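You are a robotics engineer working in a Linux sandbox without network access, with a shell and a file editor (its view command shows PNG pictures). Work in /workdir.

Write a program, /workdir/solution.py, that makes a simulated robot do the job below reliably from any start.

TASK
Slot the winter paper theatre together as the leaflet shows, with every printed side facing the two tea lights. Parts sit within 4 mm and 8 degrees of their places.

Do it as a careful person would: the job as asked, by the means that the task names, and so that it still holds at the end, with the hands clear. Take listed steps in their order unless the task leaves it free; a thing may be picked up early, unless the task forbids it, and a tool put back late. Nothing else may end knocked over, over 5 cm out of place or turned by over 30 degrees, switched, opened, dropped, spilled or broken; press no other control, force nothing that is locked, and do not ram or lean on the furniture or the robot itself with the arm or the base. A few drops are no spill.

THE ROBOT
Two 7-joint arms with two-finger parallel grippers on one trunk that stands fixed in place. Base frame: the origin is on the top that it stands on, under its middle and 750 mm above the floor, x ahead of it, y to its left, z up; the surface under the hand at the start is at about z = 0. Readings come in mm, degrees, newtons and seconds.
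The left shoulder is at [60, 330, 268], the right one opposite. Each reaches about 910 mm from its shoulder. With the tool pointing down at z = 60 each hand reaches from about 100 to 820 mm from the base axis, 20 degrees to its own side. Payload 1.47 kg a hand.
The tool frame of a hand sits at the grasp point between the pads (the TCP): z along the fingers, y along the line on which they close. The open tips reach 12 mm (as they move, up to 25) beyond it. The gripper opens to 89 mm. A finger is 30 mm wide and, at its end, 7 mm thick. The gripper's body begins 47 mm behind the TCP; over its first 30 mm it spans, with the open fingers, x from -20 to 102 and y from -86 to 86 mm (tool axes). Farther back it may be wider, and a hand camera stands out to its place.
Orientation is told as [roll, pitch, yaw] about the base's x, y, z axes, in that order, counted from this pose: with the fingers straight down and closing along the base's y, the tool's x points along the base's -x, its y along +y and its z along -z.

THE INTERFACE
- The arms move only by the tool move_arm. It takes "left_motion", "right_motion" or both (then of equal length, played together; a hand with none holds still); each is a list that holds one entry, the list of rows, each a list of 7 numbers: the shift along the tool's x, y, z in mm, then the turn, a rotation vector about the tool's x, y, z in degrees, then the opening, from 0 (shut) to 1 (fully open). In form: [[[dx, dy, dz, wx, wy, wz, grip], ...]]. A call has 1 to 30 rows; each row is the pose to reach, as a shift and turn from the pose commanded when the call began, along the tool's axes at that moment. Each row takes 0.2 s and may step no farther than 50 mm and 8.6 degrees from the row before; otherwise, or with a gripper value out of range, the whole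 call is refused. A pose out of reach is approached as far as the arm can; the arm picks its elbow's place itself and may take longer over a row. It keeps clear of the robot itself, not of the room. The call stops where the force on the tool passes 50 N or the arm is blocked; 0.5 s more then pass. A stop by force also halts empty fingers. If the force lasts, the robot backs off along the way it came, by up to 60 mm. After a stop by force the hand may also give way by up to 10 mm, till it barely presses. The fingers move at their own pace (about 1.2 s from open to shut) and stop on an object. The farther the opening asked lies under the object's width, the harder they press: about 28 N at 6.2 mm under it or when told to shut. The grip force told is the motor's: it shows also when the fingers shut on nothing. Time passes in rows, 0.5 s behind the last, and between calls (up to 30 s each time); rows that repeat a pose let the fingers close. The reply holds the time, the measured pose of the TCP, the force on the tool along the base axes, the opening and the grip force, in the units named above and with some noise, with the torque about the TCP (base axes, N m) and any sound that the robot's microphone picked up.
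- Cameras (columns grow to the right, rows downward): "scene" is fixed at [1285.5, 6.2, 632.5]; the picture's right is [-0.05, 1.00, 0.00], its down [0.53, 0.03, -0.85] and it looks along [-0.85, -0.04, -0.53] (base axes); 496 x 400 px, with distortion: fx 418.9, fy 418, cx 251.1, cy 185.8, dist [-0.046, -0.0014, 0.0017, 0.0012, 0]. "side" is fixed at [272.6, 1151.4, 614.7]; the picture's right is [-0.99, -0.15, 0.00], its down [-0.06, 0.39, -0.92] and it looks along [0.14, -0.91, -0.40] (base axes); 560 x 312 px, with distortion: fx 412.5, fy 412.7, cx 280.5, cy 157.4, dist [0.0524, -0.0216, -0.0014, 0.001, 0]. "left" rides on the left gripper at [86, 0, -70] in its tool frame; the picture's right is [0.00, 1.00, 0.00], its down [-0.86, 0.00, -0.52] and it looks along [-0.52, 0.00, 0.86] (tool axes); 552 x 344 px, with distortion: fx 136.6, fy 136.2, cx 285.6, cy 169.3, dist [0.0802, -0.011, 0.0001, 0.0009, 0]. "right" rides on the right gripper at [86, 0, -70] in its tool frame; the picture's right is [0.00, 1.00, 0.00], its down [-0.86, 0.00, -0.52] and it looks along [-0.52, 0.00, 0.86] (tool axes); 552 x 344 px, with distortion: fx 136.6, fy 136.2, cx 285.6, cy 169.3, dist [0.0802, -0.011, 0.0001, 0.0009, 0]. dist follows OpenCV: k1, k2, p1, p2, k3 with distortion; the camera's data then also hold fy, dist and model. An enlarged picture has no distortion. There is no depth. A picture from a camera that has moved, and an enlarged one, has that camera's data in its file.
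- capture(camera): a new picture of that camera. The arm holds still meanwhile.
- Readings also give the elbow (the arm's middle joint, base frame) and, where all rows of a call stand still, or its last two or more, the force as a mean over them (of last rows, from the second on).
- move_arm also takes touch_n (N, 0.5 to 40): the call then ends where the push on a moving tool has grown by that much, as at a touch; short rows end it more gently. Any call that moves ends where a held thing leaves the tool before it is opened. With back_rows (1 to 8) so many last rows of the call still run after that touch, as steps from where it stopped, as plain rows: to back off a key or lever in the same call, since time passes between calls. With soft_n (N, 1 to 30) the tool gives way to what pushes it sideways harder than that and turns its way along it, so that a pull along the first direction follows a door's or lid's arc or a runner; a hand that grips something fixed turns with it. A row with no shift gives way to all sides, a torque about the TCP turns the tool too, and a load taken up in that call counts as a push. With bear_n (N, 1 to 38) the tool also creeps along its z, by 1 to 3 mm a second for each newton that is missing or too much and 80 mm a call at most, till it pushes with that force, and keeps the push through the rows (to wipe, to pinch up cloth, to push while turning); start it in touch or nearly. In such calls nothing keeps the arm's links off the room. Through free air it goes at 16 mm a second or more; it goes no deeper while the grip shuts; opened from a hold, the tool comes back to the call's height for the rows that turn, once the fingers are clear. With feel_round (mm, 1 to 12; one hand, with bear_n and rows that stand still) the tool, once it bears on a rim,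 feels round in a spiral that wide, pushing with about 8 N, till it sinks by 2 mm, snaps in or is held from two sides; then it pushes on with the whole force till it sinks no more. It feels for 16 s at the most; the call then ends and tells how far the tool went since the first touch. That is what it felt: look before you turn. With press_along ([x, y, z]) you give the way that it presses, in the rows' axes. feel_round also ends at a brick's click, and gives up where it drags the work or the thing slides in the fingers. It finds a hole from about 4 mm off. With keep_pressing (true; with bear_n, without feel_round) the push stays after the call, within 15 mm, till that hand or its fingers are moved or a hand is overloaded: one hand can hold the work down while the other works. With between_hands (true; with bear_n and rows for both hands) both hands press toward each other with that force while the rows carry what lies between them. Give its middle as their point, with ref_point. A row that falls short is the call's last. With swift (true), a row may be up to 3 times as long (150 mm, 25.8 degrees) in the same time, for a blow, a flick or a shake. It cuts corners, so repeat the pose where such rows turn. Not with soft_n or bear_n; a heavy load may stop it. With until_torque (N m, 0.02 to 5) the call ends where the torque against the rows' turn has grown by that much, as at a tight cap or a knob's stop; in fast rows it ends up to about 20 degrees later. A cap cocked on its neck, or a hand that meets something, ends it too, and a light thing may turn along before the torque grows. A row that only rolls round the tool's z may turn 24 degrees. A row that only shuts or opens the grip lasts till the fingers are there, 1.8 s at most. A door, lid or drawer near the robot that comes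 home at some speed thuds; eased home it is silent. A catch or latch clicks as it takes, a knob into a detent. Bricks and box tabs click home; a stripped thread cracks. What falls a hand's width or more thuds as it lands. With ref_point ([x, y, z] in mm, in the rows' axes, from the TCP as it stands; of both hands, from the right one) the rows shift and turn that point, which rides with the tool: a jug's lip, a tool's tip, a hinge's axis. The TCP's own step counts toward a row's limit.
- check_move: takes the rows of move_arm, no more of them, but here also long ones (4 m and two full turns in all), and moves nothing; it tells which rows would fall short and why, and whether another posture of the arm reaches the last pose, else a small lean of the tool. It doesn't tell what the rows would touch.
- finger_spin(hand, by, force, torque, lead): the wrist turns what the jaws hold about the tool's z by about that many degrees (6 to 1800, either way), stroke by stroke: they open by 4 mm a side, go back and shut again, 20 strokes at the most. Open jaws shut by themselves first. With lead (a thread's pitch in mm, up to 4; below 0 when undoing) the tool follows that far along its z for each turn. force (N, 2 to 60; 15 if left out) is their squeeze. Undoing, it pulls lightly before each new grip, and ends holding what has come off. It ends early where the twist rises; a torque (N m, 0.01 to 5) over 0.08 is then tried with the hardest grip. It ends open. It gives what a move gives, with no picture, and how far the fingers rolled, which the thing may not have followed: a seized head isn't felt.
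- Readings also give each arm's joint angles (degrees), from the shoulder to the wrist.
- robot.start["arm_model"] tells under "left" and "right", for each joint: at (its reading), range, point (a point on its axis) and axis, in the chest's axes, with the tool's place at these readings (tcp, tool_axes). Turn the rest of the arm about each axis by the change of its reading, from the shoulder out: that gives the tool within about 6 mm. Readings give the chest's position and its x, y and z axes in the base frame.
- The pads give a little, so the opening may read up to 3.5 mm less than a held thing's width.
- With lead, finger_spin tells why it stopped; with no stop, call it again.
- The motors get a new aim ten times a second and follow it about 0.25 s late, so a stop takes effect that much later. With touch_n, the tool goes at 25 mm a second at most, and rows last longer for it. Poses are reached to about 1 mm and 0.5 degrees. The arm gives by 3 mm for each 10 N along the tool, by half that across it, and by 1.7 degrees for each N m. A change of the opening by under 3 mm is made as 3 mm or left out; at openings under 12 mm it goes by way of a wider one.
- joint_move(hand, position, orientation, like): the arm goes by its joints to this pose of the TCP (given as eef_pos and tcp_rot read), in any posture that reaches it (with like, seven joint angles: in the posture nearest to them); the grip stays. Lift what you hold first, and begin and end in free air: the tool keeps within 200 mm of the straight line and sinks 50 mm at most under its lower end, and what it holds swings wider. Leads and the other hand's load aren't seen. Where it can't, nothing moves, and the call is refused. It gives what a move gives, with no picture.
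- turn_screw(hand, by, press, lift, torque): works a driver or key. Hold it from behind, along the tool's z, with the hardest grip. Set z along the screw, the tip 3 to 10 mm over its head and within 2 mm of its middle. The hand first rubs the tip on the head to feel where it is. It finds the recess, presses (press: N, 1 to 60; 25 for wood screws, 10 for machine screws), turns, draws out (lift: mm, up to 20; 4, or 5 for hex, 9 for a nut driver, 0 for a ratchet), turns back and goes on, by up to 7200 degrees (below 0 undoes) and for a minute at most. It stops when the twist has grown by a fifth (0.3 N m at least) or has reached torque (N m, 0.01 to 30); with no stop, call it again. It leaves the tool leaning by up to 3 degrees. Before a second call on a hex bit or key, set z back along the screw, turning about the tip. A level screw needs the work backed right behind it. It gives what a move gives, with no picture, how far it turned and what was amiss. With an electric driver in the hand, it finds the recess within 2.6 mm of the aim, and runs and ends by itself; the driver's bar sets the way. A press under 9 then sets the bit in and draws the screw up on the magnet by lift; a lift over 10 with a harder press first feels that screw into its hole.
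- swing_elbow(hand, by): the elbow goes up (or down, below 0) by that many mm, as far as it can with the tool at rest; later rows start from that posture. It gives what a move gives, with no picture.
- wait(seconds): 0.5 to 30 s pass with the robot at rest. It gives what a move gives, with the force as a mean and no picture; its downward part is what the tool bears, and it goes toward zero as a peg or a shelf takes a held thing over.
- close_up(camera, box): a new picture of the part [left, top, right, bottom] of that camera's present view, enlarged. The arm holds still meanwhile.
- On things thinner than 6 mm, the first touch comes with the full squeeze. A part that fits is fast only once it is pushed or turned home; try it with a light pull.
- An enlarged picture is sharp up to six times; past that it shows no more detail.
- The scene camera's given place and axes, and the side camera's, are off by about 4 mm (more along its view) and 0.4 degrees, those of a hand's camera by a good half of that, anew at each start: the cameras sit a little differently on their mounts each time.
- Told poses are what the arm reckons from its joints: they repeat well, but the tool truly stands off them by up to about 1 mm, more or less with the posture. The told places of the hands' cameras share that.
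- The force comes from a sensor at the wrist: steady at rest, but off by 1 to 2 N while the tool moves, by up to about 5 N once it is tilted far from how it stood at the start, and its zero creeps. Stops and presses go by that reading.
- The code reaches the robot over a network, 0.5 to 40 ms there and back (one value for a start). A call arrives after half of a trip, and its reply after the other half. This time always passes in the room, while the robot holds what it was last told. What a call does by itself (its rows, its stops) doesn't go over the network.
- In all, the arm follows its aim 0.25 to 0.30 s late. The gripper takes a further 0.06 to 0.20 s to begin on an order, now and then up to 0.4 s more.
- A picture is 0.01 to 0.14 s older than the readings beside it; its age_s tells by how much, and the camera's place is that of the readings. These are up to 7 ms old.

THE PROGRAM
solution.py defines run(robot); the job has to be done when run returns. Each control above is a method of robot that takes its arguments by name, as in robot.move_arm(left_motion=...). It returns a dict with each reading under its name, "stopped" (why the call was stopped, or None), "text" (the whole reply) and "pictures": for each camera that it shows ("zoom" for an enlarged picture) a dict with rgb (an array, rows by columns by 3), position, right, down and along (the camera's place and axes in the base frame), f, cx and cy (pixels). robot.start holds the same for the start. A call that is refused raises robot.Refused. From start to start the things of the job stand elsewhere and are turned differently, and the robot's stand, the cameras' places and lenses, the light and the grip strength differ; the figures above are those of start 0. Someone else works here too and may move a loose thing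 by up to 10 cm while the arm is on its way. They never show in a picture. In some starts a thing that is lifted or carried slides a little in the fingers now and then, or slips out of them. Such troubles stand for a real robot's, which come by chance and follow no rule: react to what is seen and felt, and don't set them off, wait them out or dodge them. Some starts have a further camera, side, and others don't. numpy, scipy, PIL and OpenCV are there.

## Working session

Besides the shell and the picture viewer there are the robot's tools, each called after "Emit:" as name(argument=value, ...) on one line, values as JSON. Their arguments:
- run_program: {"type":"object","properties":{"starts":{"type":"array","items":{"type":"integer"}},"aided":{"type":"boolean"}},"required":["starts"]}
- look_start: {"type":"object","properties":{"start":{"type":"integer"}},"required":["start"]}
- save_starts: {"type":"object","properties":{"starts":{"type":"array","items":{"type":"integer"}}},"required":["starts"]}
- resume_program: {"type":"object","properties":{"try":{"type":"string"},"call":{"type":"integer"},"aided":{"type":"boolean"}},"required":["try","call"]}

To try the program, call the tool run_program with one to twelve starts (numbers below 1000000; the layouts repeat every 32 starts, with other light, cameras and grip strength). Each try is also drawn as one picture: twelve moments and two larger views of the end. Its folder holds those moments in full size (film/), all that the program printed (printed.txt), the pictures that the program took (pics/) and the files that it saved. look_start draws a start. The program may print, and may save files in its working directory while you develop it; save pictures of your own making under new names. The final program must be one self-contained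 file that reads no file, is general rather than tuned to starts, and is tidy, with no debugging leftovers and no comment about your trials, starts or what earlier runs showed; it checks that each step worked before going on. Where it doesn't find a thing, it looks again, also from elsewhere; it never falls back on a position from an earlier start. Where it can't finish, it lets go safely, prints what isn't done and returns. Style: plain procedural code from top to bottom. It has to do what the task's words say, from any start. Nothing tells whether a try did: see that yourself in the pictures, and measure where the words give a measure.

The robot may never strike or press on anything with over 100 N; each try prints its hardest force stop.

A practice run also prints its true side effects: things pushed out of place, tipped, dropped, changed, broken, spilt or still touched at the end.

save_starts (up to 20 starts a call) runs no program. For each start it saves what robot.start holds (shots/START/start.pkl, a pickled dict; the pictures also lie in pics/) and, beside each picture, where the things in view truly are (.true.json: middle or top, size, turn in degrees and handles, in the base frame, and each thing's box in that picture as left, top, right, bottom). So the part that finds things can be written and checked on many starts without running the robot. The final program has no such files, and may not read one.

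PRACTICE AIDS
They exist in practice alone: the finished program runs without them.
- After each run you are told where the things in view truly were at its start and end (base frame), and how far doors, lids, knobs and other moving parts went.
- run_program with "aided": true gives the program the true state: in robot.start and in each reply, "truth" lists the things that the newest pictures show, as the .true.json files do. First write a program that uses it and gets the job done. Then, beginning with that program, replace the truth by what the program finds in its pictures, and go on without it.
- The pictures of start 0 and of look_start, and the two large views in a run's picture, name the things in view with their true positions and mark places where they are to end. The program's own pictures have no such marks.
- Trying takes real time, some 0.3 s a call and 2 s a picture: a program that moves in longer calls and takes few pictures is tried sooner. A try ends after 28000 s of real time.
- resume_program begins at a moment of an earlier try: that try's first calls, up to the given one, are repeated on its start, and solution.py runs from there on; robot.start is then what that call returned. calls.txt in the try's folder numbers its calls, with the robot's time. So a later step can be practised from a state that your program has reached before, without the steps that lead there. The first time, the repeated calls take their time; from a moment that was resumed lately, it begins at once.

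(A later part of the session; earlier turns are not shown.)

```bash
cd /workdir; cat src/55_see.py
```

```text
# ---------------------------------------------------------------- looking

def whole_view(camera, tool=None):
    """What the camera takes in as it stands now, or with its hand at `tool`, without a new picture."""
    view = state["cameras"][camera]
    if camera in HANDS:
        return {**view, "pose": (tool_pose(camera) if tool is None else tool) @ view["pose"]}
    return view


def look(camera, points):
    """A picture of that camera, enlarged to what holds the points."""
    whole = whole_view(camera)
    size = np.array(whole["rgb"].shape[1::-1])
    pixels = np.clip(np.c_[project(whole, points)], 0, size)
    half = np.clip(np.ptp(pixels, axis=0) / 2 + 3, size[0] / 12, size / 2)
    middle = np.clip((pixels.min(0) + pixels.max(0)) / 2, half, size - half)
    corners = np.r_[middle - half, middle + half].astype(int).tolist()
    view = as_view(call("close_up", camera=camera, box=corners)["pictures"]["zoom"])
    view["pose"] = view["pose"] @ state["corrections"].get(camera, np.eye(4))
    return view


def around(frame, reach):
    return at(frame, ring(reach, 15, 16))


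def shown(view, points, tools, without=None):
    """Which of the points the view shows, past the parts and the hands at these tool poses."""
    blockers = fixed_boxes() + standing_boxes(without)
    for hand, tool in tools.items():
        boxes = hand_boxes(tool, grip_width(hand))
        blockers += boxes[:3] + boxes[4:] + held_boxes(hand, tool)
    return in_view(view, points) & ~hidden(view["pose"][:3, 3], points, blockers)


def visible(view, frame, edges, without=None):
    return edges[shown(view, at(frame, edges[:, 0]), {hand: tool_pose(hand) for hand in HANDS}, without)]


def outlooks(hands, points, height, turns=range(-150, 180, 30), aside=(0, 0)):
    """Hands and tool poses from which to look down on the points, the fullest and most comfortable views first."""
    middle, found = points.mean(0)[:2] + aside, []
    for hand in hands:
        bearing = np.degrees(np.arctan2(*(middle - state["arms"][hand]["point"][0, :2])[::-1]))
        options = [(pose(*middle, height + up, bearing) @ pose(-back, yaw=180 + turn) @ DOWN @ pose(-50), back + up)
                   for back in (0, 60, 120, 200, 280) for up in (0, 70) for turn in turns]
        for (tool, cost), room in zip(options, comfort(hand, [tool for tool, _ in options], 30)):
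            if room > 15:
                share = shown(whole_view(hand, tool), points, {hand: tool}).mean()
                found.append((cost + 4 * max(0, 40 - room) - 500 * share, hand, tool))
    return [(hand, tool) for _, hand, tool in sorted(found, key=lambda option: option[0])]


def views_from_above(points, height=360):
    """Yields views of the points from up to three places, by a hand that holds something or else by either."""
    hands = [support for support, _ in state["parts"].values() if support in HANDS] or HANDS
    for hand, tool in outlooks(hands, points, height)[:21:7]:
        if bring(hand, tool):
            yield look(hand, points)


def views_from_all_sides(spot, reach, turn=0):
    """Yields views of what lies within `reach` of the spot: from three sides by the hands, then by the scene camera."""
    points = around(pose(*spot[:2]), reach)
    for aside in at(pose(yaw=turn), ring(170, 0, 3))[:, :2]:
        yield from islice((look(hand, np.r_[points, points + [0, 0, 130]])
                           for hand, tool in outlooks(HANDS, points, 330, aside=aside)[:9:3] if bring(hand, tool)), 1)
    for hand in HANDS:
        park(hand)
    yield look("scene", np.r_[points, points + [0, 0, 130]])


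def views_from_afar():
    """Yields whole views of the table from the fixed cameras, then from the hands' cameras."""
    for camera in sorted(state["cameras"], key=lambda name: (name in HANDS, name)):
        yield as_view(call("capture", camera=camera)["pictures"][camera])


# ---------------------------------------------------------------- the stage, the racks and the leaflet

def rim_edges(view, thing):
    """The edges round the stage, or round a rack's plates, that the view should show."""
    frame = state["poses"][thing]
    eye = at(inv(frame), view["pose"][:3, 3])
    if thing == "stage":
        return visible(view, frame, plate_edges(eye, 0, 0, 18, 0, 95.2, 100.3, WARMER / 10))
    return visible(view, frame, np.concatenate([plate_edges(eye, x, y, 13, 5, half_x, half_y, -WARMER / 20)
                                                for x, y, half_x, half_y in PLATES[thing]]))


def thing_edges(view, thing):
    """A thing's rim, and on the stage the empty slots too."""
    slots = [rectangle(*card["on_stage"][:2, 3], 17, card["foot"] / 2 + 0.15, 1.75, BRIGHTER / 25)
             for name, card in CARDS.items()
             if thing == "stage" and card["on_stage"][2, 3] < 18 and state["parts"][name][0] != "stage"]
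    return np.concatenate([rim_edges(view, thing)] + [visible(view, state["poses"][thing], slot) for slot in slots])


def measure(view, thing, reach):
    """Refines the pose of the stage or a rack from a hand's view; tells if the view bore it out."""
    poses = state["poses"]
    before = poses[thing]
    for each_reach in (reach, 2):
        edges = thing_edges(view, thing)
        if len(edges) >= 30:
            poses[thing], _ = search_edges(view, poses[thing], edges, each_reach, each_reach / 3)
    edges, rim = thing_edges(view, thing), rim_edges(view, thing)
    if len(rim) >= 30:
        poses[thing] = fit_edges(view, poses[thing], edges, (9, 9, 0.6, 1e-3, 1e-3, 5), 0)
        support = min(borne_out(view, poses[thing], rim), borne_out(view, poses[thing], edges))
        print("   measure", thing, untwist(inv(before) @ poses[thing])[[0, 1, 2, 5]].round(2), "z", poses[thing][2, 3].round(2), round(support, 2), len(rim), len(edges))  # debug
        draw(view, poses[thing], edges)  # debug
        if support >= 0.5:
            return True
    poses[thing] = before
    return False


def guess(view, thing, near=pose(400), reach=720, step=16):
    """A thing's pose as its colours suggest it, and how well they fit."""
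    marks = MARKS[thing] + [NIGHT_SKY_MARK] * (thing == "panel rack" == state["parts"]["night sky"][0])
    taken = [state["poses"]["figure rack"]] if thing == "panel rack" else []
    return find_by_colour(view, marks, near, reach, taken, step=step)


def recognise(view, thing, reach):
    """Finds the stage or a rack anew within `reach` of where it was, by its colours and then by its edges."""
    poses = state["poses"]
    before = poses[thing]
    rough, score = guess(view, thing, before, reach, 12)
    print("   recognise", thing, untwist(inv(before) @ rough)[[0, 1, 5]].round(), round(score, 2))  # debug
    options = []
    for turn in range(0, 360, 90 if thing == "stage" else 360):
        poses[thing] = rough @ pose(yaw=turn)
        edges = thing_edges(view, thing)
        options += [search_edges(view, poses[thing], edges, 14, 5)] if len(edges) >= 30 else []
    if options:
        poses[thing] = max(options, key=lambda option: option[1])[0]
        if measure(view, thing, 3):
            return True
    poses[thing] = before
    return False


def search(thing, reach):
    """Looks for the stage or a rack from above, first where it was, then where the other cameras suggest."""
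    if any(recognise(view, thing, reach) for view in views_from_above(around(state["poses"][thing], 130 + reach))):
        return True
    for far_view in views_from_afar():
        state["poses"][thing], _ = guess(far_view, thing)
        if any(recognise(view, thing, 72) for view in views_from_above(around(state["poses"][thing], 200))):
            return True
    return False


def swivel_elbows():
    """Has an arm that stands close to the leaflet turn its shoulder's housing away from it."""
    top_edge = at(state["poses"]["leaflet"] @ LEAFLET_LEAN, grid(span(210, 30), [0], [297]))
    for arm in state["arms"].values():
        arm["swivel"] = 35 if norm(top_edge[:, :2] - arm["point"][0, :2], axis=1).min() < 190 else 0


def measure_leaflet():
    """Refines the leaflet's pose by its outline, since the arms pass close to it; tells if that showed."""
    poses = state["poses"]
    corners = at(LEAFLET_LEAN, [(-210, 0, 0), (210, 0, 0), (210, 0, 297), (-210, 0, 297), (-210, 0, 0)])
    edges = outline(corners, -BRIGHTER / 6, 6, -LEAFLET_LEAN[:3, 1])
    for view in views_from_above(at(poses["leaflet"] @ LEAFLET_LEAN, grid(span(240, 120), [-30], [-20, 150, 310])), 400):
        frame, score = guess(view, "leaflet", poses["leaflet"], 56, 8)
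        frame, edge_share = search_edges(view, frame, edges[in_view(view, at(frame, edges[:, 0]))], 21, 5, 3.5)
        keep("leaflet", view); draw(view, frame, edges)  # debug
        print("leaflet", frame[:2, 3].round(), round(yaw_of(frame)), round(score, 2), round(edge_share, 2))  # debug
        if score > 0.45 and edge_share > 0.4:
            poses["leaflet"] = frame
            return True
    return False


def calibrate(hand):
    """Finds how the camera truly sits on the hand, from views of the stage with the wrist turned."""
    spots = [spot @ pose(50) for _, spot in outlooks([hand], around(state["poses"]["stage"], 50), 220, [0])]
    rounds = ([spot @ pose(yaw=turn) for turn in span(150, 75)] + [spot @ pose(-40, 50, -20, 150)] for spot in spots)
    sightings = []
    for tool in next((tools for tools in rounds if comfort(hand, tools, 30).min() >= 15), []):
        if bring(hand, tool):
            view = look(hand, around(state["poses"]["stage"], 145))
            if measure(view, "stage", 12):
                stage, edges = state["poses"]["stage"], thing_edges(view, "stage")
                offsets, seen = edge_offsets(view, stage, edges, 1.2)
                rays = at(inv(view["pose"]) @ stage, edges[:, 0] + offsets[:, None] * edges[:, 1])
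                sightings.append((view["pose"], rays[seen], edges[seen]))
    if len(sightings) < 3:
        return
    stage, correction = state["poses"]["stage"], np.eye(4)
    for _ in range(4):
        slopes, offsets = [], []
        for camera, rays, edges in sightings:
            view = {"pose": camera @ correction}
            eye, seen_at = at(inv(stage), view["pose"][:3, 3]), at(inv(stage) @ view["pose"], rays)
            on_stage = eye + (seen_at - eye) * ((edges[:, 0, 2] - eye[2]) / (seen_at[:, 2] - eye[2]))[:, None]
            offsets.append(((on_stage - edges[:, 0]) * edges[:, 1]).sum(1))
            slopes.append(np.c_[offset_slopes(view, stage, edges, stage),
                                -offset_slopes(view, stage, edges, view["pose"])])
        expected = np.r_[0, 0, -stage[2, 3], 0, 0, 0, -untwist(correction)]
        change = solve_robustly(np.concatenate(slopes), np.concatenate(offsets), expected,
                                [99, 99, 0.1, 1e-3, 1e-3, 99, 2, 2, 4, 0.3, 0.3, 0.3], 0.5)
        stage, correction = stage @ twist(change[:6]), correction @ twist(change[6:])
    print("calibrated", hand, untwist(correction).round(2), np.array([np.median(np.abs(o)) for o in offsets]))  # debug
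    state["poses"]["stage"], state["corrections"][hand] = stage, correction


def calibrate_scene():
    """Finds where the scene camera truly is, from how it shows the stage and the racks."""
    for hand in HANDS:
        park(hand)
    known = {thing: state["poses"][thing] for thing in ("stage", *PLATES)}
    views = {thing: look("scene", around(frame, 180)) for thing, frame in known.items()}
    correction = np.eye(4)
    for reach in (24, 12, 3):
        seen, true = [], []
        for thing, view in views.items():
            if measure({**view, "pose": view["pose"] @ correction}, thing, reach):
                seen += [*at(inv(view["pose"] @ correction) @ state["poses"][thing], ring(90, 15, 4))]
                true += [*at(inv(view["pose"]) @ known[thing], ring(90, 15, 4))]
            state["poses"][thing] = known[thing]

        def misses(six):
            expected = at(inv(twist(six)), true)
            across = np.cross(expected, seen) / norm(seen, axis=1, keepdims=True)
            return np.r_[across.ravel(), six / [10, 10, 30, 1, 1, 1]]

        if seen:
            correction = twist(least_squares(misses, np.zeros(6)).x)
            print("scene", untwist(correction).round(2), len(seen), np.abs(misses(untwist(correction))[:-6]).max().round(2))  # debug
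    state["corrections"]["scene"] = correction


# ---------------------------------------------------------------- the tea lights

def light_height(frame):
    """The height of what a tea light there stands on."""
    wells = np.array([state["poses"]["stage"] @ light["on_stage"] for light in LIGHTS.values()])
    return 12 if norm((wells - frame)[:, :2, 3], axis=1).min() < 4 else ground_under(frame[:3, 3])


def spot_light(view, name, middle, reach):
    """Looks for a tea light other than the one already known, and notes where it stands; tells if it shows."""
    others = [part_pose(each) for each in LIGHTS if each != name and state["parts"][each][0] != "nowhere"]
    frame, score = find_by_colour(view, MARKS["tea light"], pose(*middle[:2, 3], 3), reach, others, 30, 3, [0])
    print("   light", name, frame[:3, 3].round(), round(score, 2))  # debug
    if score > 0.4:
        set_loose(name, pose(*frame[:2, 3], light_height(frame)))
    return score > 0.4


def search_light(name):
    """Looks for a tea light round where it was last, then round the trays and the stage."""
    for middle in [part_pose(name)] + [state["poses"][thing] for thing in ("figure rack", "stage", "panel rack")]:
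        middle = pose(*middle[:2, 3])
        if any(spot_light(view, name, middle, 330) for view in views_from_above(around(middle, 260))):
            return True
    return False


def measure_light(view, name):
    """Refines the pose of a tea light that stands loose, by the rim of its top; tells if the view bore it out."""
    frame, rim = state["poses"][name], ring(18.4, 16.7, 48)
    edges = visible(view, frame, outline(np.r_[rim, rim[:1]], -np.array([0.4, 1, -0.4]) / 8), name)
    if len(edges) < 20:
        return False
    frame, _ = search_edges(view, frame, edges, 10, 0)
    frame = fit_edges(view, frame, edges, (9, 9, 0.3, 1e-3, 1e-3, 1e-3), light_height(frame))
    print("   measure", name, (frame - state["poses"][name])[:3, 3].round(2), round(borne_out(view, frame, edges), 2), len(edges))  # debug
    draw(view, frame, edges)  # debug
    if borne_out(view, frame, edges) < 0.4:
        return False
    state["poses"][name] = frame
    return True


def survey():
    """Finds the leaflet, the stage, the racks and the tea lights, and sets the hands' cameras right."""
    for hand in HANDS:
        glide(hand, raised(tool_pose(hand), 400 - tool_pose(hand)[2, 3]))
        set_grip(hand, 20)
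    for view in views_from_afar():
        for thing in ("leaflet", "stage", "figure rack", "panel rack"):
            state["poses"][thing], score = guess(view, thing)
            print(thing, state["poses"][thing][:2, 3].round(), round(yaw_of(state["poses"][thing])), round(score, 2))  # debug
        swivel_elbows()
        if measure_leaflet():
            break
    else:
        raise Unfinished("the leaflet cannot be found")
    for thing in ("panel rack", "figure rack", "stage"):
        if not search(thing, 72):
            raise Unfinished(f"the {thing} cannot be found")
    for hand in HANDS:
        calibrate(hand)
    calibrate_scene()
    for name in LIGHTS:
        state["parts"][name] = ("nowhere", state["poses"]["figure rack"] @ pose(15, -30))
        search_light(name)
```

```bash
cd /workdir; cat src/57_loose.py src/60_plan.py
```

```text
# ---------------------------------------------------------------- finding a card that lies or hangs anyhow

SURE = 0.2  # the least support at which a card counts as seen


@cache
def depth_map(name):
    """How deep each point of the card's plane lies inside its outline, in steps of 0.25 mm from (-110, -35)."""
    mask = np.zeros((720, 880), np.uint8)
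    cv2.fillPoly(mask, [np.int32((corners + [110, 35]) * 32) for corners in SHAPES[name]], 1, shift=3)
    return (cv2.distanceTransform(mask, cv2.DIST_L2, 5) - cv2.distanceTransform(1 - mask, cv2.DIST_L2, 5)) / 4


def depth_inside(name, points):
    """How deep the points, in the card's frame, lie inside its outline; below 0 outside it."""
    columns, rows = np.moveaxis(np.clip(np.rint((points[..., ::2] + [110, 35]) * 4), 0, [879, 719]).astype(int), -1, 0)
    return depth_map(name)[rows, columns]


def card_edges(name, width, count):
    """Samples of the card's outline that have `width` mm of free space beside them: each with its point, its
    direction, and a point up to that far inside."""
    edges = np.concatenate([outline(np.insert(np.r_[corners, corners[:1]], 1, 0, 1), BRIGHTER, 1, (0, -1, 0))
                            for corners in SHAPES[name]])
    edges = edges[depth_inside(name, edges[:, 0] + width * edges[:, 1]) < -0.6 * width]
    edges = edges[np.linspace(0, len(edges) - 1, count).astype(int)]
    inward = edges[:, None, 0] - np.linspace(0.2, 1, 5)[:, None] * width * edges[:, None, 1]
    return np.float32([edges[:, 0], edges[:, 2], inward[range(count), depth_inside(name, inward).argmax(1)]])


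def scenery(without):
    """All that is known to be there: each thing's name, a box round it, and for a card its pose."""
    leaflet, pole = fixed_boxes()
    found = [(name, each, None) for name, each in grounds() + [("paper", leaflet), ("robot", pole)]]
    for hand in HANDS:
        boxes = hand_boxes(tool_pose(hand), grip_width(hand))
        found += [("robot", each, None) for each in boxes[:3] + boxes[4:]]
    for name in sorted(state["parts"].keys() - {without}):
        frame = part_pose(name)
        found += [(name, each, frame if name in CARDS else None) for each in part_boxes(name, frame)]
    return found


def render(view, things):
    """For each pixel, how far along the view the nearest of the things is, and its number."""
    height, width = view["rgb"].shape[:2]
    rows, columns = np.mgrid[0.5:height:2, 0.5:width:2]
    rays = np.dstack([columns - view["cx"], rows - view["cy"], np.full(rows.shape, view["f"])]) / view["f"]
    rays, eye = rays @ view["pose"][:3, :3].T, view["pose"][:3, 3]
    distances, numbers = np.full(rows.shape, 3000.0), np.full(rows.shape, -1)
    for number, (name, each, frame) in enumerate(things):
        start, ways = (eye - each[:3, 3]) @ each[:3, :3], np.moveaxis(rays @ each[:3, :3], 2, 0) + 1e-9
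        middles, halves = -start[:, None, None] / ways, each[3, :3, None, None] / np.abs(ways)
        enter, leave = (middles - halves).max(0), (middles + halves).min(0)
        hit = (enter < leave) & (enter > 0) & (enter < distances)
        if frame is not None:
            passing = eye + np.linspace(enter[hit], leave[hit], 7)[..., None] * rays[hit]
            hit[hit] = (depth_inside(name, at(inv(frame), passing)) > 0).any(0)
        distances[hit], numbers[hit] = enter[hit], number
    return [each.repeat(2, 0).repeat(2, 1)[:height, :width] for each in (distances, numbers)]


def likelihood(tones, name):
    """How likely the thing of that name is to show in these tones."""
    total = 0.02
    for *mean, colour, brightness in PAINTS[name]:
        spreads = np.float32([colour, colour, brightness])
        squares = (((tones - np.float32(mean)) / spreads) ** 2).sum(-1)
        total = total + (1 + squares / 6) ** -4.5 / (15 * spreads.prod() * len(PAINTS[name]))
    return total


def sighting(view, name):
    """The view with a map of two layers: how much each pixel looks like that card rather than like what should be
    there otherwise, and how far away that is."""
    things = scenery(name)
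    distances, numbers = render(view, things)
    names, tones = np.array([thing[0] for thing in things] + ["paper"])[numbers], tones_of(view)
    whites = [(tones - PAINTS[ground][0][:3])[::5, ::5][names[::5, ::5] == ground]
              for ground in ("table", "tray", "stage", "wood", "paper")]
    tones -= commonest(np.concatenate(whites + [tones[-1, :1]]))
    expected = 0.2 + sum(cv2.GaussianBlur(np.float32(names == each), (0, 0), 1.5) * likelihood(tones, each)
                         for each in np.unique(names))
    card = likelihood(tones, name)
    return {**view, "green": tones[..., 2].copy(), "map": np.float32(np.dstack([card / (card + expected), distances]))}


def held_sighting(view, name, margin):
    """The same for a held card, before any background: how much each pixel looks like what shows where the card
    should be, rather than like what shows more than `margin` mm from there."""
    frame, tones = part_pose(name), tones_of(view)
    distances, _ = render(view, scenery(name))
    inside = render(view, [(name, each, frame) for each in part_boxes(name, frame)])[0] < distances
    pixels = margin * view["f"] / at(inv(view["pose"]), middle_of(name))[2]
    outside = cv2.distanceTransform(np.uint8(~inside), cv2.DIST_L2, 5) > pixels
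    cells = np.ravel_multi_index(np.int32((tones + [1.2, 1.2, 0]) * [50, 50, 10]).transpose(2, 0, 1), (120, 120, 60), "clip")
    card, rest = (gaussian_filter(np.bincount(cells[mask], minlength=864000).reshape(120, 120, 60) / (mask.sum() + 1), 1.2)
                  .ravel()[cells] for mask in (inside, outside))
    return {**view, "green": tones[..., 2].copy(), "map": np.float32(np.dstack([card / (card + rest + 1e-6), distances]))}


def blurred(sightings, spot, width):
    """The sightings with their likeness blurred over about `width` mm at the spot."""
    found = []
    for each in sightings:
        sigma = max(0.3, width * each["f"] / at(inv(each["pose"]), spot)[2])
        found.append({**each, "map": np.dstack([cv2.GaussianBlur(each["map"][..., 0], (0, 0), sigma), each["map"][..., 1]])})
    return found


def likeness(view, points):
    """How much the points look like the card, and whether they lie in front of all that is known."""
    values, distances = np.moveaxis(sample(view, view["map"], points), -1, 0)
    return values, points @ np.float32(view["pose"][:3, 2]) < distances + view["pose"][:3, 3] @ view["pose"][:3, 2] + 2


def facing(view, frames):
    """The cosine at which the view sees the fronts of cards at these poses; below 0 for their backs."""
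    ways = frames[:, :3, 3] + 20 * frames[:, :3, 2] - view["pose"][:3, 3]
    return (ways * frames[:, :3, 1]).sum(1) / norm(ways, axis=1)


def match(sightings, frames, edges, width):
    """For each pose of the card, how much more its inside looks like it than what lies just past its silhouette."""
    turns, shifts = np.float32(frames[:, :3, :3]), np.float32(frames[:, None, :3, 3])
    points, alongs, inside = edges
    total = 0
    for view in sightings:
        rays = points - (np.float32(view["pose"][:3, 3]) - shifts) @ turns
        outward = np.cross(rays, alongs) * np.sign(rays[..., 1:2]) / norm(rays, axis=2, keepdims=True)
        lengths = norm(outward, axis=2, keepdims=True)
        outside = points + outward * (width / lengths)
        outside[..., 1] += 1.5 * np.sign(outward[..., 1])
        inner, open_to_view = likeness(view, inside @ turns.swapaxes(1, 2) + shifts)
        outer, _ = likeness(view, outside @ turns.swapaxes(1, 2) + shifts)
        total += (lengths[..., 0] * open_to_view * (inner * (1.3 - outer) - 0.3 - 0.3 * outer)).mean(1)
    return total / len(sightings)


def print_match(sightings, name, frames):
    """For each pose of the card, how well its print shows where it should; below 0 where it is missing."""
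    if name not in PRINTS:
        return np.zeros(len(frames))
    spots, sign, step = PRINTS[name]
    points = np.array([at(frame, np.insert(np.r_[spots, spots + step, spots - step], 1, -1.5, 1)) for frame in frames])
    total = 0
    for view in sightings:
        spot, one, other = np.split(sign * sample(view, view["green"], points), 3, 1)
        shows = np.clip((spot - np.maximum(one, other)) / 0.12, 0, 1)
        open_to_view = likeness(view, points)[1][:, :len(spots)]
        total += np.maximum(facing(view, frames), 0) * (open_to_view * (shows - 0.4)).mean(1)
    return total / len(sightings)


def climb(sightings, name, frames, sizes, keep, free=np.ones(6)):
    """Lets each pose of the card creep toward a better match, in steps of these sizes; the best `keep` of them with
    their scores. Only the shifts and turns that are `free` change."""
    random, radius = np.random.default_rng(0), CARDS[name]["width"] / 3 + CARDS[name]["height"] / 3
    spot = at(frames[0], [0, 0, CARDS[name]["height"] / 2])
    for size in sizes:
        width = 0.6 + 0.6 * size
        edges = card_edges(name, width, 60 if size > 1.5 else 150)
        count = 3000 // len(frames) + 5
        steps = random.normal(size=(len(frames) * count, 6)) * random.uniform(0.2, 1, (len(frames) * count, 1)) * size * free
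        steps[::count] = 0
        moves = np.tile(np.eye(4), (len(steps), 1, 1))
        moves[:, :3, :3] = Rotation.from_rotvec(steps[:, 3:] / radius).as_matrix()
        pivots = random.choice(edges[2], len(steps))
        moves[:, :3, 3] = steps[:, :3] * 0.6 + pivots - (moves[:, :3, :3] @ pivots[..., None])[..., 0]
        tried = frames.repeat(count, 0) @ moves
        scores = match(blurred(sightings, spot, 0.3 * size), tried, edges, width).reshape(len(frames), count)
        frames, scores = tried.reshape(-1, count, 4, 4)[range(len(frames)), scores.argmax(1)], scores.max(1)
    order = np.argsort(-scores)[:keep]
    return frames[order], scores[order]


def flipped(name, frames):
    """These poses of the card, and the same turned over in each of three ways."""
    middle = pose(z=CARDS[name]["height"] / 2)
    return np.concatenate([frames @ middle @ turn @ inv(middle)
                           for turn in (np.eye(4), pose(yaw=180), pose(pitch=180), pose(roll=180))])


def first_guesses(sightings, name, spot, reach):
    """Poses of the card, mostly lying or standing, that pass through places which look like it in all views."""
    random, count = np.random.default_rng(0), 9000
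    places = grid(span(reach, 5), span(reach, 5), np.arange(2, 150, 5)).reshape(-1, 30, 3) + [*spot[:2], 0]
    seen, total = 0, 0
    for sharp, wide in zip(blurred(sightings, spot, 2.5), blurred(sightings, spot, 30)):
        values, open_to_view = likeness(sharp, np.float32(places))
        seen += open_to_view
        total += open_to_view * np.log(np.maximum(values - 0.7 * likeness(wide, np.float32(places))[0], 0.02) / 0.1)
    weights = (np.exp(total) * (seen >= 2)).ravel() ** 0.5
    anchors = random.choice(places.reshape(-1, 3), count, p=weights / weights.sum())
    angles = random.uniform(-180, 180, (count, 3))
    angles[::3, 1] = random.choice([-90, 90], count // 3) + random.normal(0, 8, count // 3)
    angles[1::3, 1] = random.choice([-90, 90], count // 3) + random.normal(0, 30, count // 3)
    angles[2::6, 0] = 0
    frames = np.tile(np.eye(4), (count, 1, 1))
    frames[:, :3, :3] = Rotation.from_euler("yxz", angles, degrees=True).as_matrix()
    frames[:, :3, 3] = anchors - (frames[:, :3, :3] @ random.choice(card_edges(name, 8, 60)[2], count)[..., None])[..., 0]
    scores = match(blurred(sightings, spot, 3), frames, card_edges(name, 9, 40), 9)
    return frames[np.argsort(-scores)[:400]]


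def support_for(sightings, name, frame):
    """How well the sightings bear out the card at that pose: near 0 or below where they do not."""
    return match(sightings, frame[None], card_edges(name, 2.5, 150), 2.5)[0]


def find_card(sightings, name, spot, reach, likely):
    """The pose that fits the card best: within `reach` of the spot, or near one of the likely poses."""
    frames, _ = climb(sightings, name, first_guesses(sightings, name, spot, reach), (12, 9, 9), 100)
    frames, _ = climb(sightings, name, frames, (9, 6, 6, 4), 16)
    frames, _ = climb(sightings, name, flipped(name, frames), (6, 4, 4, 2.5, 2.5), 8)
    return refit(sightings, name, np.r_[flipped(name, frames), likely], 2.5)


def refit(sightings, name, frames, size, free=np.ones(6)):
    """The pose that fits the card best within some `size` mm of one of the frames."""
    frames, _ = climb(sightings, name, np.array(frames), np.geomspace(size, 1, 6), 10, free)
    frames, scores = climb(sightings, name, frames, (1, 0.7, 0.5, 0.3), 10, free)
    return frames[(scores + 0.3 * print_match(sightings, name, frames)).argmax()]


def surroundings(name):
    """Points round the card, for a picture that shows all of it."""
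    half, height = CARDS[name]["width"] / 2 + 30, CARDS[name]["height"]
    return at(part_pose(name), grid([-half, half], [-30, 30], [-30, height + 30]))


# ---------------------------------------------------------------- choosing how to hold a part

def finger_pose(x, height, yaw, tilt, width, slide=0):
    """The tool's pose in a part's frame, with the lowest corner of the finger tips at that height."""
    corner = 15.5 * abs(np.sin(np.radians(tilt)))
    return pose(x, 0, height + corner, yaw) @ pose(slide, pitch=tilt) @ pose(z=tip_reach(width)) @ DOWN


def lean_of(grasp):
    """The angle by which the tool leans from the part's upright."""
    return np.degrees(np.arccos(np.clip(-grasp[2, 2], -1, 1)))


def usual_grasps(name):
    """The ways to hold a part that stands, as the tool's poses in the part's frame, and a cost for each. The sleigh
    and the tea lights belong so close to the curtain that the hand leans away from it, with the jaws along it."""
    grip = PARTS[name]["grip"]
    if name in LIGHTS:
        ways = [(finger_pose(0, grip, 90, tilt, 37, slide), abs(tilt + 20) / 5)
                for tilt, slide in ((-15, -6), (-20, -4), (-28, 0), (-36, 3), (-45, 5))]
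    elif name == "sleigh":
        along_its_ends = pose(1, 0, 25, pitch=-10) @ pose(z=-25)
        ways = [(along_its_ends @ finger_pose(0, grip, 90, tilt, 39, slide), abs(tilt + 20) / 3)
                for tilt, slide in ((-15, -4), (-20, 0), (-26, 2), (-34, 4))]
    else:
        ways = [(finger_pose(x, grip, yaw, tilt, 3), abs(tilt) / 3 + abs(x) / 8)
                for yaw in ([0] if name in COMBS else [0, 180]) for x in (span(25, 25) if name in PANELS else [0])
                for tilt in (span(14, 7) if name in COMBS else span(30, 10))]
    return np.array([grasp for grasp, _ in ways]), np.array([cost for _, cost in ways])


@cache
def face_grasps(name):
    """The ways to take a card by its faces from any side, and a cost for each that grows as the hold gets poorer."""
    ways, heights = [], np.arange(100, -100, -1)
    for angle, x in grid([-15, 15, *range(-150, 210, 30)], span(75, 15)):
        frame = pose(z=CARDS[name]["height"] / 2, pitch=angle) @ pose(x)
        covered = (depth_inside(name, at(frame, grid(span(15, 1), [0], heights))) > 0).reshape(31, -1).sum(0)
        first = (covered > 0).argmax()
        for depth in (10, 15, 22, 32):
            area = covered[:first + depth].sum()
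            ways += [(frame @ finger_pose(0, heights[first] - depth, yaw, 0, 3), abs(x) / 12 + max(0, 350 - area) / 40)
                     for yaw in (0, 180) if area > 80]
    return np.array([grasp for grasp, _ in ways]), np.array([cost for _, cost in ways])


def turns_of(name):
    """The turns that leave the part looking the same."""
    return [pose(yaw=turn) for turn in range(0, 360, 20 if name in LIGHTS else 180 if name in COMBS else 360)]


def rise_over(support, frame):
    """How far a part at `frame` must rise to pass over what stands on that support."""
    tops = [top_of(each) for name, (stands_on, _) in state["parts"].items() if stands_on == support
            for each in part_boxes(name, part_pose(name))]
    return max(70, max(tops, default=0) + 30 - frame[2, 3])


def rooms_at(name, place, hands, grasps):
    """For each hand, grasp and turn of the part, the clearance on the way straight down to it at that place."""
    frame = state["poses"][place[0]] @ place[1]
    tools = [frame @ turn @ grasp for grasp in grasps for turn in turns_of(name)]
    return np.reshape([comfort(hand, tools, PARTS[name]["jaws"][0], rise_over(place[0], frame),
                               part_boxes(name, frame), name) for hand in hands], (len(hands), len(grasps), -1))


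def resting_places(name):
    """The free places in the racks where the part can be set down to be taken up otherwise."""
    free = [card for each, card in CARDS.items() if each == name or state["parts"][each][0] == "stage"]
    if name in LIGHTS:
        return [(card["rack"], raised(card["in_rack"], 8)) for card in free]
    return [(card["rack"], card["in_rack"] @ pose(yaw=turn)) for card in free for turn in (0, 180)
            if card["foot"] >= CARDS[name]["foot"]]


def merits(taking, placing, costs):
    """For each hand and grasp, how well it suits both ends of a carry; 0 or less where it does not."""
    room = np.minimum(taking.max(2), placing.max(2))
    merit = np.where(room > 0, (np.minimum(room, 28) + np.minimum(room, 80) / 100) * (1 - costs / 28), room)
    return np.where(costs < 22, merit, -99)


def best_carry(name, hands, grasps, costs, taking, to_stage=True):
    """Where to carry the part next, and the merit of each hand and grasp for that. It is the part's place on the
    stage or, where no one grasp serves both for `taking` it and for placing it, a resting place."""
    goal, (usual, usual_costs) = ("stage", PARTS[name]["on_stage"]), usual_grasps(name)
    best = goal, merits(taking, rooms_at(name, goal, hands, grasps), costs) - 99 * (not to_stage)
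    if best[1].max() < 7 and merits(taking, taking, costs).max() > 0:
        placing = rooms_at(name, goal, HANDS, usual)
        for rest in resting_places(name):
            legs = merits(taking, rooms_at(name, rest, hands, grasps), costs) / 2
            if legs.max() > max(best[1].max(), 0) and best[1].max() < 10:
                legs = np.minimum(legs, merits(rooms_at(name, rest, HANDS, usual), placing, usual_costs).max() / 2)
                best = (rest, legs) if legs.max() > max(best[1].max(), 0) else best
    return best


def plan(name):
    """How to take up a part that stands: the merit, the hand, and the grasp with the part turned to suit it."""
    grasps, costs = usual_grasps(name)
    taking = rooms_at(name, state["parts"][name], HANDS, grasps)
    _, table = best_carry(name, HANDS, grasps, costs, taking)
    hand, grasp = np.unravel_index(table.argmax(), table.shape)
    return table.max(), HANDS[hand], grasps[grasp], turns_of(name)[taking[hand, grasp].argmax()]
```

```bash
cd /workdir; cat src/62_handle.py src/66_job.py dev/debug.py dev/inject.py dev/lg.py dev/mkres.py dev/ed.py
```

```text
# ---------------------------------------------------------------- taking a part and setting it down

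def still_there(hand, thing, reach):
    """Measures the thing afresh from where the hand is; tells if it is within `reach` of where it was."""
    if thing in LIGHTS:
        return measure_light(look(hand, around(state["poses"][thing], 36)), thing)
    middle = state["poses"][thing] @ pose(40 * (thing == "panel rack"))
    return measure(look(hand, around(middle, 150)), thing, reach)


def approach(hand, support, local, rise, near):
    """Brings the tool to `near` above its pose `local` on the support, by way of `rise` above it. Where the support
    does not show as it was, the hand goes up again and looks for it. Tells if the tool is there."""
    def target(height):
        return raised(state["poses"][support] @ local, height)

    for found_again in (False, True):
        before = state["poses"][support]
        if not bring(hand, target(rise)):
            raise Unfinished(f"the way to the {support} is not clear")
        if still_there(hand, support, 8) or found_again:
            stopped = glide(hand, target(near + 10), 5, touch_n=6)
            if not stopped and (still_there(hand, support, 6) or found_again):
                glide(hand, target(near), 2.5, touch_n=4)
                return True
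            lift(hand, (target(rise) - tool_pose(hand))[2, 3])
            if stopped:
                return False
        if not (search_light(support) if support in LIGHTS else search(support, 120)):
            raise Unfinished(f"the {support} cannot be found")
        if norm((state["poses"][support] - before)[:2, 3]) > 5:
            return False
    return False


def note_held(name, hand, grasp):
    """Notes the part as held in that grasp, but for how far the tool stands off it along the pads."""
    miss = untwist(inv(tool_pose(hand)) @ part_pose(name) @ grasp)
    state["parts"][name] = (hand, twist(miss * ALONG_PADS) @ inv(grasp))


def take(name):
    """Takes the part up from where it stands. One that is not there has to be looked for."""
    merit, hand, grasp, turn = plan(name)
    print(name, hand, "merit", round(merit), "grasp", untwist(grasp @ DOWN).round())  # debug
    if merit <= -3:
        raise Unfinished(f"no hand reaches both the {name} and its place")
    part, (support, local) = PARTS[name], state["parts"][name]
    state["parts"][name] = support, local @ turn
    rise = rise_over(support, part_pose(name))
    set_grip(hand, part["jaws"][0])
    if approach(hand, support, local @ turn @ grasp, rise, part["height"] - part["grip"] + 4):
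        if not glide(hand, part_pose(name) @ grasp, 4, touch_n=6):
            set_grip(hand, part["jaws"][1])
            print("   gripped", untwist(inv(part_pose(name) @ grasp) @ tool_pose(hand)).round(1), grip_width(hand), state["reading"][hand + "_finger_force"])  # debug
            if holds(hand):
                note_held(name, hand, grasp)
            else:
                set_grip(hand, part["jaws"][0])
        if state["parts"][name][0] != hand:
            note_lost(name)
        lift(hand, rise)
        tell(hand, name, "lifted")  # debug
    elif name in CARDS:
        note_lost(name)


def lower(hand, seat):
    """Lowers the held part to its seat, and bears lightly on it where it catches; how far short of it it stays."""
    if glide(hand, raised(seat, -1.5), 1, touch_n=3.5) and (tool_pose(hand) - seat)[2, 3] > 1.5:
        call("move_arm", **{hand + "_motion": [[[0, 0, 0, 0, 0, 0, grip_of(hand)]] * 14]}, bear_n=4,
             press_along=(-tool_pose(hand)[2, :3]).tolist())
        print("   bore")  # debug
    print("   lowered", untwist(inv(seat) @ tool_pose(hand)).round(1), "short", round((tool_pose(hand) - seat)[2, 3], 1), state["reading"][hand + "_wrist_force"])  # debug
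    return (tool_pose(hand) - seat)[2, 3]


def trial_shifts(name, support):
    """The shifts (x, y) from its place at which a part is tried, one after the other. The panels lean back in the
    play of their slots, so the first comb takes them there."""
    if support == "stage" and name == COMBS[0]:
        return (0, 5), (2, 5), (-2, 5)
    if support == "stage" and PARTS[name]["on_stage"][2, 3] > 100:
        return (0, 0), (0, 3), (0, -3), (2, 0), (-2, 0), (0, 5), (0, -5)
    return (0, 0), (0, 1.8), (0, -1.8), (2.5, 0), (-2.5, 0)


def put(name, support, local, shifts, allowed):
    """Sets the held part into that place, and lets go if it sinks to within `allowed` of its seat; tells if so."""
    (hand, held), above = state["parts"][name], PARTS[name]["sink"] + 5
    rise = rise_over(support, state["poses"][support] @ local)
    rooms = rooms_at(name, (support, local), [hand], [inv(held)])[0, 0]
    local = local @ turns_of(name)[rooms.argmax()]
    if rooms.max() <= -3 or not approach(hand, support, pose(*shifts[0]) @ local @ inv(held), rise, above):
        return False
    tell(hand, name, "near")  # debug
    for shift in shifts:
        seat = state["poses"][support] @ pose(*shift) @ local @ inv(held)
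        if shift != shifts[0]:
            glide(hand, raised(seat, above), 2.5, touch_n=4)
        if lower(hand, seat) < allowed:
            break
        tell(hand, name, "stuck")  # debug
        lift(hand, max(above - (tool_pose(hand) - seat)[2, 3], 3))
    else:
        lift(hand, rise - above)
        return False
    backward = state["poses"][support][:3, 1]
    if local[2, 3] > 100 and shift[1]:
        glide(hand, pose(*backward * -shift[1]) @ tool_pose(hand), 1)
    state["parts"][name] = (support, local)
    set_grip(hand, grip_width(hand) + 11)
    if support == "stage" and name in PANELS:
        glide(hand, pose(*backward * 10) @ tool_pose(hand), 1)
    lift(hand, rise)
    tell(hand, name, "placed"); leans()  # debug
    if not in_place(hand, name):
        note_lost(name)
    return True


def in_place(hand, name):
    """Whether the part shows where it has been put."""
    if name in LIGHTS:
        state["poses"][name] = part_pose(name)
        return still_there(hand, name, 0) and norm((state["poses"][name] - part_pose(name))[:2, 3]) < 3
    sightings = [sighting(look(camera, surroundings(name)), name) for camera in (hand, "scene")]
    print("   in place", name, [round(support_for([each], name, part_pose(name)), 2) for each in sightings])  # debug
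    return True


def lean_back(name):
    """Tips a standing panel to the back of its slot's play."""
    _, hand, grasp, _ = plan(name)
    rise = rise_over("stage", part_pose(name))
    set_grip(hand, 22)
    if approach(hand, "stage", state["parts"][name][1] @ raised(grasp, 10), rise, 14):
        if not glide(hand, raised(part_pose(name) @ grasp, 10), 2, touch_n=4):
            set_grip(hand, 14)
            glide(hand, pose(*state["poses"]["stage"][:3, 1] * 10.5) @ tool_pose(hand), 1)
        lift(hand, rise - 10)


# ---------------------------------------------------------------- the job

def deliver(name, tried):
    """Puts the held part in its place, or else where it can be taken up anew, or else into the other hand."""
    for to_stage in (True, False):
        hand, held = state["parts"][name]
        place, merit = best_carry(name, [hand], [inv(held)], np.array([lean_of(inv(held)) / 3]),
                                  np.full((1, 1, 1), 99), to_stage)
        print("   deliver", name, hand, place[0], place[1][:2, 3], merit.round())  # debug
        if merit.max() <= -3:
            break
        shifts = trial_shifts(name, place[0])
        if put(name, *place, shifts if name in LIGHTS else shifts[:1], 3):
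            return
        if name in CARDS:
            inspect(name)
        if put(name, *place, shifts, 4.5 if name in CARDS else 12):
            return
    if name in LIGHTS:
        raise Unfinished(f"the {name} cannot be set down")
    hand_over(name, tried)


def draw_back():
    """Takes the hands out from between things, along their fingers."""
    for hand in sorted(HANDS, key=lambda each: -state["openings"][each]):
        if tool_pose(hand)[2, 3] < 340:
            glide(hand, tool_pose(hand) @ pose(z=-70), 8)


def install(name):
    """Brings the part to its place on the stage, from wherever it is or gets to."""
    tried = []
    for step in range(16):
        support = state["parts"][name][0]
        try:
            if support == "stage":
                return
            if support in HANDS:
                deliver(name, tried)
            elif support != "nowhere":
                for each in PANELS if step and name == COMBS[0] else []:
                    lean_back(each)
                take(name)
            elif name in CARDS:
                sightings = search_card(name)
                if state["parts"][name][0] == name:
                    pick_up(name, sightings, tried)
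            elif not search_light(name):
                raise Unfinished(f"the {name} cannot be found")
        except Dropped:
            print(f"The {name} has slipped out of the fingers.")
            note_lost(name)
            draw_back()
    raise Unfinished(f"the {name} does not go into its place")


def let_go():
    """Sets down what a hand still holds, on the bare end of the figures' tray if it can get there."""
    for name, (hand, _) in list(state["parts"].items()):
        if hand in HANDS:
            try:
                spot = at(state["poses"]["figure rack"], [20, -150, tool_pose(hand)[2, 3]])
                target = pose(*(spot - tool_pose(hand)[:3, 3])) @ tool_pose(hand)
                if comfort(hand, [target], grip_width(hand))[0] > 10:
                    bring(hand, target)
                glide(hand, raised(tool_pose(hand), -tool_pose(hand)[2, 3]), 4, touch_n=3)
            except Dropped:
                pass
            note_lost(name)
            set_grip(hand, grip_width(hand) + 11)
            lift(hand, 150)


def begin(robot):
    start = robot.start
    state.update(robot=robot, reading=start, poses={"nowhere": pose(z=-999)}, corrections={},
                 openings=dict.fromkeys(HANDS, 89),
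                 parts={**{name: (card["rack"], card["in_rack"]) for name, card in CARDS.items()},
                        **dict.fromkeys(LIGHTS, ("nowhere", np.eye(4)))},
                 cameras={name: as_view(picture) for name, picture in start["pictures"].items()},
                 arms={hand: {"chest": np.array(start["chest position"], float), "swivel": 0,
                              **{key: np.array(value, float) for key, value in start["arm_model"][hand].items()}}
                       for hand in HANDS})
    for hand in HANDS:
        state["cameras"][hand]["pose"] = inv(tool_pose(hand)) @ state["cameras"][hand]["pose"]


def run(robot):
    begin(robot)
    try:
        survey()
        for name in PARTS:
            checkpoint(name)  # debug
            soft_install(name)  # debug
            continue  # debug
            install(name)
        print("The theatre is put together.")
    except (Unfinished, robot.Refused) as reason:
        left = [name for name, (support, _) in state["parts"].items() if support != "stage"]
        print(f"Stopped: {reason}. Not in place: {', '.join(left)}.")
        let_go()
    for hand in HANDS:
        park(hand)
    finale()  # debug


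import pickle as _pk, time as _time
np.set_printoptions(precision=2, suppress=True, linewidth=200)
_OFF = {"deer": np.array([-2, 0, 0]), "fox": np.array([3.3, 0, 0]), "sleigh": np.array([1.3, 0, 0])}
_N = [0]; _call = call; _CALLS = [0]; _TRUTH = {}
_NAMES = {"cottage": "cottage", "deer": "deer", "fox": "fox", "snowman": "snowman", "sleigh": "sleigh", "night sky": "night sky", "hill": "hill", "forest": "forest", "icicles": "icicle", "curtain": "curtain", "first comb": "comb", "second comb": "comb", "moon crest": "moon", "star crest": "star", "first tea light": "light", "second tea light": "light"}
def call(control, **a):
    _CALLS[0] += 1
    r = _call(control, **a)
    if r.get("stopped") and "as much as was asked" not in str(r["stopped"]): print("   STOP", control, r["stopped"])
    if r.get("sound") or "sound" in r.get("text", ""): print("   SOUND", [l for l in r["text"].splitlines() if "sound" in l])
    if "truth" in r: _TRUTH["last"] = r["truth"]
    return r
def draw(view, frame, edges, tag=""):
    im = np.clip(view["rgb"], 0, 255).astype(np.uint8).copy()
    for u, v in zip(*project(view, at(frame, edges[:, 0]))):
        if abs(u) < 3000 and abs(v) < 3000: cv2.circle(im, (int(round(u * 8)), int(round(v * 8))), 5, (255, 0, 0), -1, cv2.LINE_AA, 3)
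    cv2.imwrite(f"fit{_CALLS[0]:04d}{tag}.jpg", im[..., ::-1])
def tell(hand, name, tag):
    if "truth" not in state["robot"].start and not _TRUTH: return
    F = part_pose(name); h = 35 if name in LIGHTS else CARDS[name]["height"]; c = at(F, [0, 0, h / 2])
    view = look("scene", at(F, grid([-90, 90], [-90, 90], [-20, h + 30])))
    if tag in ("near", "stuck", "lifted"): keep(f"{name}_scene_{tag}", view, hand=hand, name=name)
    L = [t for t in _TRUTH.get("last", []) if _NAMES[name] in t["name"]]
    if not L: print("   [", tag, "not in truth ] w", grip_width(hand), "call", _CALLS[0]); return
    t = min(L, key=lambda t: norm(t["centre"] - c))
    print("   [", tag, at(inv(F), t["centre"]).round(1) - [0, 0, h / 2] - _OFF.get(name, 0), "yaw", round((t["yaw"] - yaw_of(F) + 180) % 360 - 180), "tilt", t["tilt"], "] w", grip_width(hand), "call", _CALLS[0])
def checkpoint(name):
    print("==", name, "call", _CALLS[0], "t", state["reading"]["clock"])
    _pk.dump({k: v for k, v in state.items() if k not in ("robot", "reading")} | {"cameras": {k: {**v, "rgb": v["rgb"].astype(np.uint8)[..., :1] * 0} for k, v in state["cameras"].items()}}, open(f"state_{name.replace(' ', '_')}.pkl", "wb"))

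def _stage_truth():
    look("scene", at(state["poses"]["stage"], grid([-110, 110], [-110, 110], [0, 170])))
    T = _TRUTH.get("last", []); s = [t for t in T if "stage" in t["name"]]
    if not s: return {}
    F = pose(*s[0]["centre"][:2], 0, yaw_of(state["poses"]["stage"])); out = {}
    for n in PARTS:
        if state["parts"].get(n, ("",))[0] in ("stage",) + HANDS:
            c = at(PARTS[n]["on_stage"], [0, 0, (35 if n in LIGHTS else CARDS[n]["height"]) / 2]); L = [t for t in T if _NAMES[n] in t["name"]]
            if L:
                t = min(L, key=lambda t: norm(at(inv(F), t["centre"]) - c)); out[n] = (at(inv(F), t["centre"]) - c - _OFF.get(n, 0), t["tilt"], (t["yaw"] - s[0]["yaw"] + 180) % 360 - 180)
    return out
def leans():
    if not _TRUTH: return
    print("   leans", " ".join(f"{n.replace(' ', '')[:6]}:{d[1]:.1f}/{t}" for n, (d, t, _) in _stage_truth().items() if n in list(PARTS)[4:13]))
def finale():
    if not _TRUTH: return
    T = _stage_truth(); bad = {n: (d.round(1).tolist(), t, y) for n, (d, t, y) in T.items() if n != "moon crest" and (norm(d) > 2.5 or t > 3 or (n in CARDS and n not in COMBS and abs(y) > 3))}
    print("FINALE t", state["reading"]["clock"], "calls", _CALLS[0], "seen", len(T), "worst", round(max([norm(d) for d, _, _ in T.values()], default=0), 1), "odd", bad, _FAILS,)
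_PICS = []
def keep(tag, view, **more):
    _pk.dump(dict(tag=tag, view={**view, "rgb": cv2.imencode(".png", view["rgb"].astype(np.uint8))[1]}, state={k: state[k] for k in ("poses", "parts", "openings", "corrections")}, reading={k: v for k, v in state["reading"].items() if k not in ("pictures", "truth")}, truth=_TRUTH.get("last"), **more), open(f"v{_CALLS[0]:04d}_{tag.replace(' ', '_')}.pkl", "wb"))
def own(hand, name, tag):
    F = part_pose(name); w = 22 if name in LIGHTS else CARDS[name]["width"] / 2; h = 35 if name in LIGHTS else CARDS[name]["height"]
    keep(f"{name}_{tag}", look(hand, at(F, grid([-w - 8, w + 8], [-10, 10], [-10, h]))), hand=hand, name=name)
_measure = measure
def measure(view, thing, reach):
    keep("m_" + thing, view); return _measure(view, thing, reach)

_FAILS = []
def soft_install(name):
    try: install(name)
    except Unfinished as e:
        print("UNFINISHED", e); _FAILS.append(str(e)); let_go()
        if state["parts"][name][0] == name or "cannot be found" in str(e) and name in str(e): return
        if "no hand" not in str(e): raise
def overlay(v, name, F, im=None, size=330):
    im = (v["rgb"] if im is None else im); c = at(F, [0, 0, CARDS[name]["height"] / 2]); u, w = [float(a[0]) for a in project(v, c[None])]
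    r = (max(CARDS[name]["width"], CARDS[name]["height"]) * .62 + 15) * v["f"] / at(inv(v["pose"]), c)[2]; s = size / 2 / r
    M = np.array([[s, 0, size / 2 - u * s], [0, s, size / 2 - w * s]]); out = cv2.warpAffine(np.clip(im, 0, 255).astype(np.uint8), M, (size, size), flags=cv2.INTER_CUBIC)
    for C in SHAPES[name]:
        P = np.c_[project(v, at(F, np.insert(C, 1, 0, 1)))]; cv2.polylines(out, [np.int32((P @ M[:, :2].T + M[:, 2]) * 8)], True, (255, 0, 255) if facing(v, F[None])[0] > 0 else (0, 255, 0), 1, cv2.LINE_AA, 3)
    return out
def show(sightings, name, F, tag, **more):
    cv2.imwrite(f"s{_CALLS[0]:04d}_{tag}_{name.replace(' ', '_')}.jpg", np.vstack([np.hstack([overlay(v, name, F, im(v)) for v in sightings]) for im in (lambda v: None, lambda v: 255 * v["map"][..., [0, 0, 0]])])[..., ::-1])
    _pk.dump(dict(name=name, frame=F, **more, views=[{k: (cv2.imencode(".png", x.astype(np.uint8))[1] if k == "rgb" else x.astype(np.float16) if k in ("map", "green") else x) for k, x in v.items()} for v in sightings], state={k: state[k] for k in ("poses", "parts", "openings", "corrections")}, reading={k: v for k, v in state["reading"].items() if k not in ("pictures", "truth")}, truth=_TRUTH.get("last")), open(f"s{_CALLS[0]:04d}_{tag}_{name.replace(' ', '_')}.pkl", "wb"))
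_print = print; _LOG = open("log.txt", "w"); _T0 = _time.time()
def print(*a, **k):
    _print(f"{_CALLS[0]:4d}", *a, **k, file=_LOG, flush=True)
    if a and str(a[0]).startswith(("The ", "Stopped", "UNFIN", "FINALE")): _print(*a)

_deliver = deliver; _DONE = set(); _SHARE = 0.6
def deliver(name, tried):
    rng = np.random.default_rng(int(abs(state["poses"]["leaflet"][0, 3] * 7)) + len(name) * 31 + ord(name[0]) * 7 + ord(name[1]))
    if name not in _DONE and rng.random() < _SHARE:
        _DONE.add(name); hand, held = state["parts"][name]; u = rng.random()
        if u < 0.55:
            glide(hand, pose(*part_pose(name)[:3, 1] * rng.choice([-1, 1]) * rng.uniform(2, 5)) @ raised(tool_pose(hand), -rng.uniform(0.1, 0.6) * (part_pose(name)[2, 3] - 13)), touch_n=5); kind = "rack"
        else:
            goal = state["poses"]["stage"] @ PARTS[name]["on_stage"] @ inv(held); t = rng.uniform(0.2, 0.7); now = tool_pose(hand)
            bring(hand, pose(*((goal - now)[:2, 3] * t), max(0, 190 - part_pose(name)[2, 3]) * (name not in list(CARDS)[:4])) @ now @ pose(yaw=rng.uniform(-30, 30))); kind = "way"
        print("INJECT", name, kind); w = state["openings"][hand]
        set_grip(hand, grip_width(hand) + 14); set_grip(hand, w); call("wait", seconds=0.5)
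    _deliver(name, tried)
"""compact log: parts that needed anything special"""
import sys,re
for run in sys.argv[1:]:
    L=open(f'/workdir/runs/{run}/log.txt').read().splitlines(); blocks=[[]]
    for l in L:
        if '== ' in l: blocks.append([])
        blocks[-1].append(l)
    print('#####',run)
    for b in blocks[1:]:
        t='\n'.join(b)
        if not re.search('INJECT|slipped|stuck|UNFIN|found|FINALE|STOP|recognise|refused|light .*\\[',t) and t.count('deliver')<2: continue
        for l in b:
            if re.search('measure |gripped|leans|lifted|in place|   bore|SOUND',l) and 'measure' not in l or ('measure ' in l and float(l.split()[-3 if 'light' not in l else -2])>=0.5): continue
            if re.search('   meet 0| reached| close |placed',l) and '-v' not in sys.argv: continue
            l=re.sub(r'np\.float\d+\((.*?)\)',r'\1',l); l=re.sub(r' +',' ',l).replace('[ ','[').replace('. ',' ').replace('.]',']'); print(re.sub(r' call \d+| w [\d.]+','',l)[:170])
"""usage: mkres.py run_dir view_pkl_or_state extra.py -> solution.py resuming with that state"""
import sys,pickle,base64,glob,subprocess
run,src,extra=sys.argv[1:4]
S=pickle.load(open(sorted(glob.glob(f'runs/{run}/state_*.pkl'))[0],'rb'))
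d=pickle.load(open(glob.glob(f'runs/{run}/{src}*')[0],'rb')); S.update(d.get('state',d) if 'view' in d else d)
pickle.dump(S,open('/workdir/dev/resume_state.pkl','wb'))
import zlib
b=base64.b64encode(zlib.compress(pickle.dumps(S))).decode()
t=''.join(open(f).read() for f in sorted(glob.glob('src/*.py')))+open('dev/debug.py').read()
t+=f'\nimport base64 as _b,zlib as _z\ndef restore(robot):\n    state.update(_pk.loads(_z.decompress(_b.b64decode("{b}"))),robot=robot); call("wait",seconds=0.5)\n'+open(extra).read()
open('solution.py','w').write(t); print(len(t))
def sub(f,a,b,c=1):
    t=open('/workdir/'+f).read(); assert a in t,(f,a); open('/workdir/'+f,'w').write(t.replace(a,b,c))
def func(f,name,new):
    import re
    t=open('/workdir/'+f).read(); m=re.search(r'^(@cache\n)?def '+name+r'\(.*?(?=\n\n\n\S|\Z)',t,re.S|re.M); assert m,(f,name)
    end='\n' if m.end()==len(t) else ''
    open('/workdir/'+f,'w').write(t[:m.start()]+new.strip('\n')+end+t[m.end():])
```

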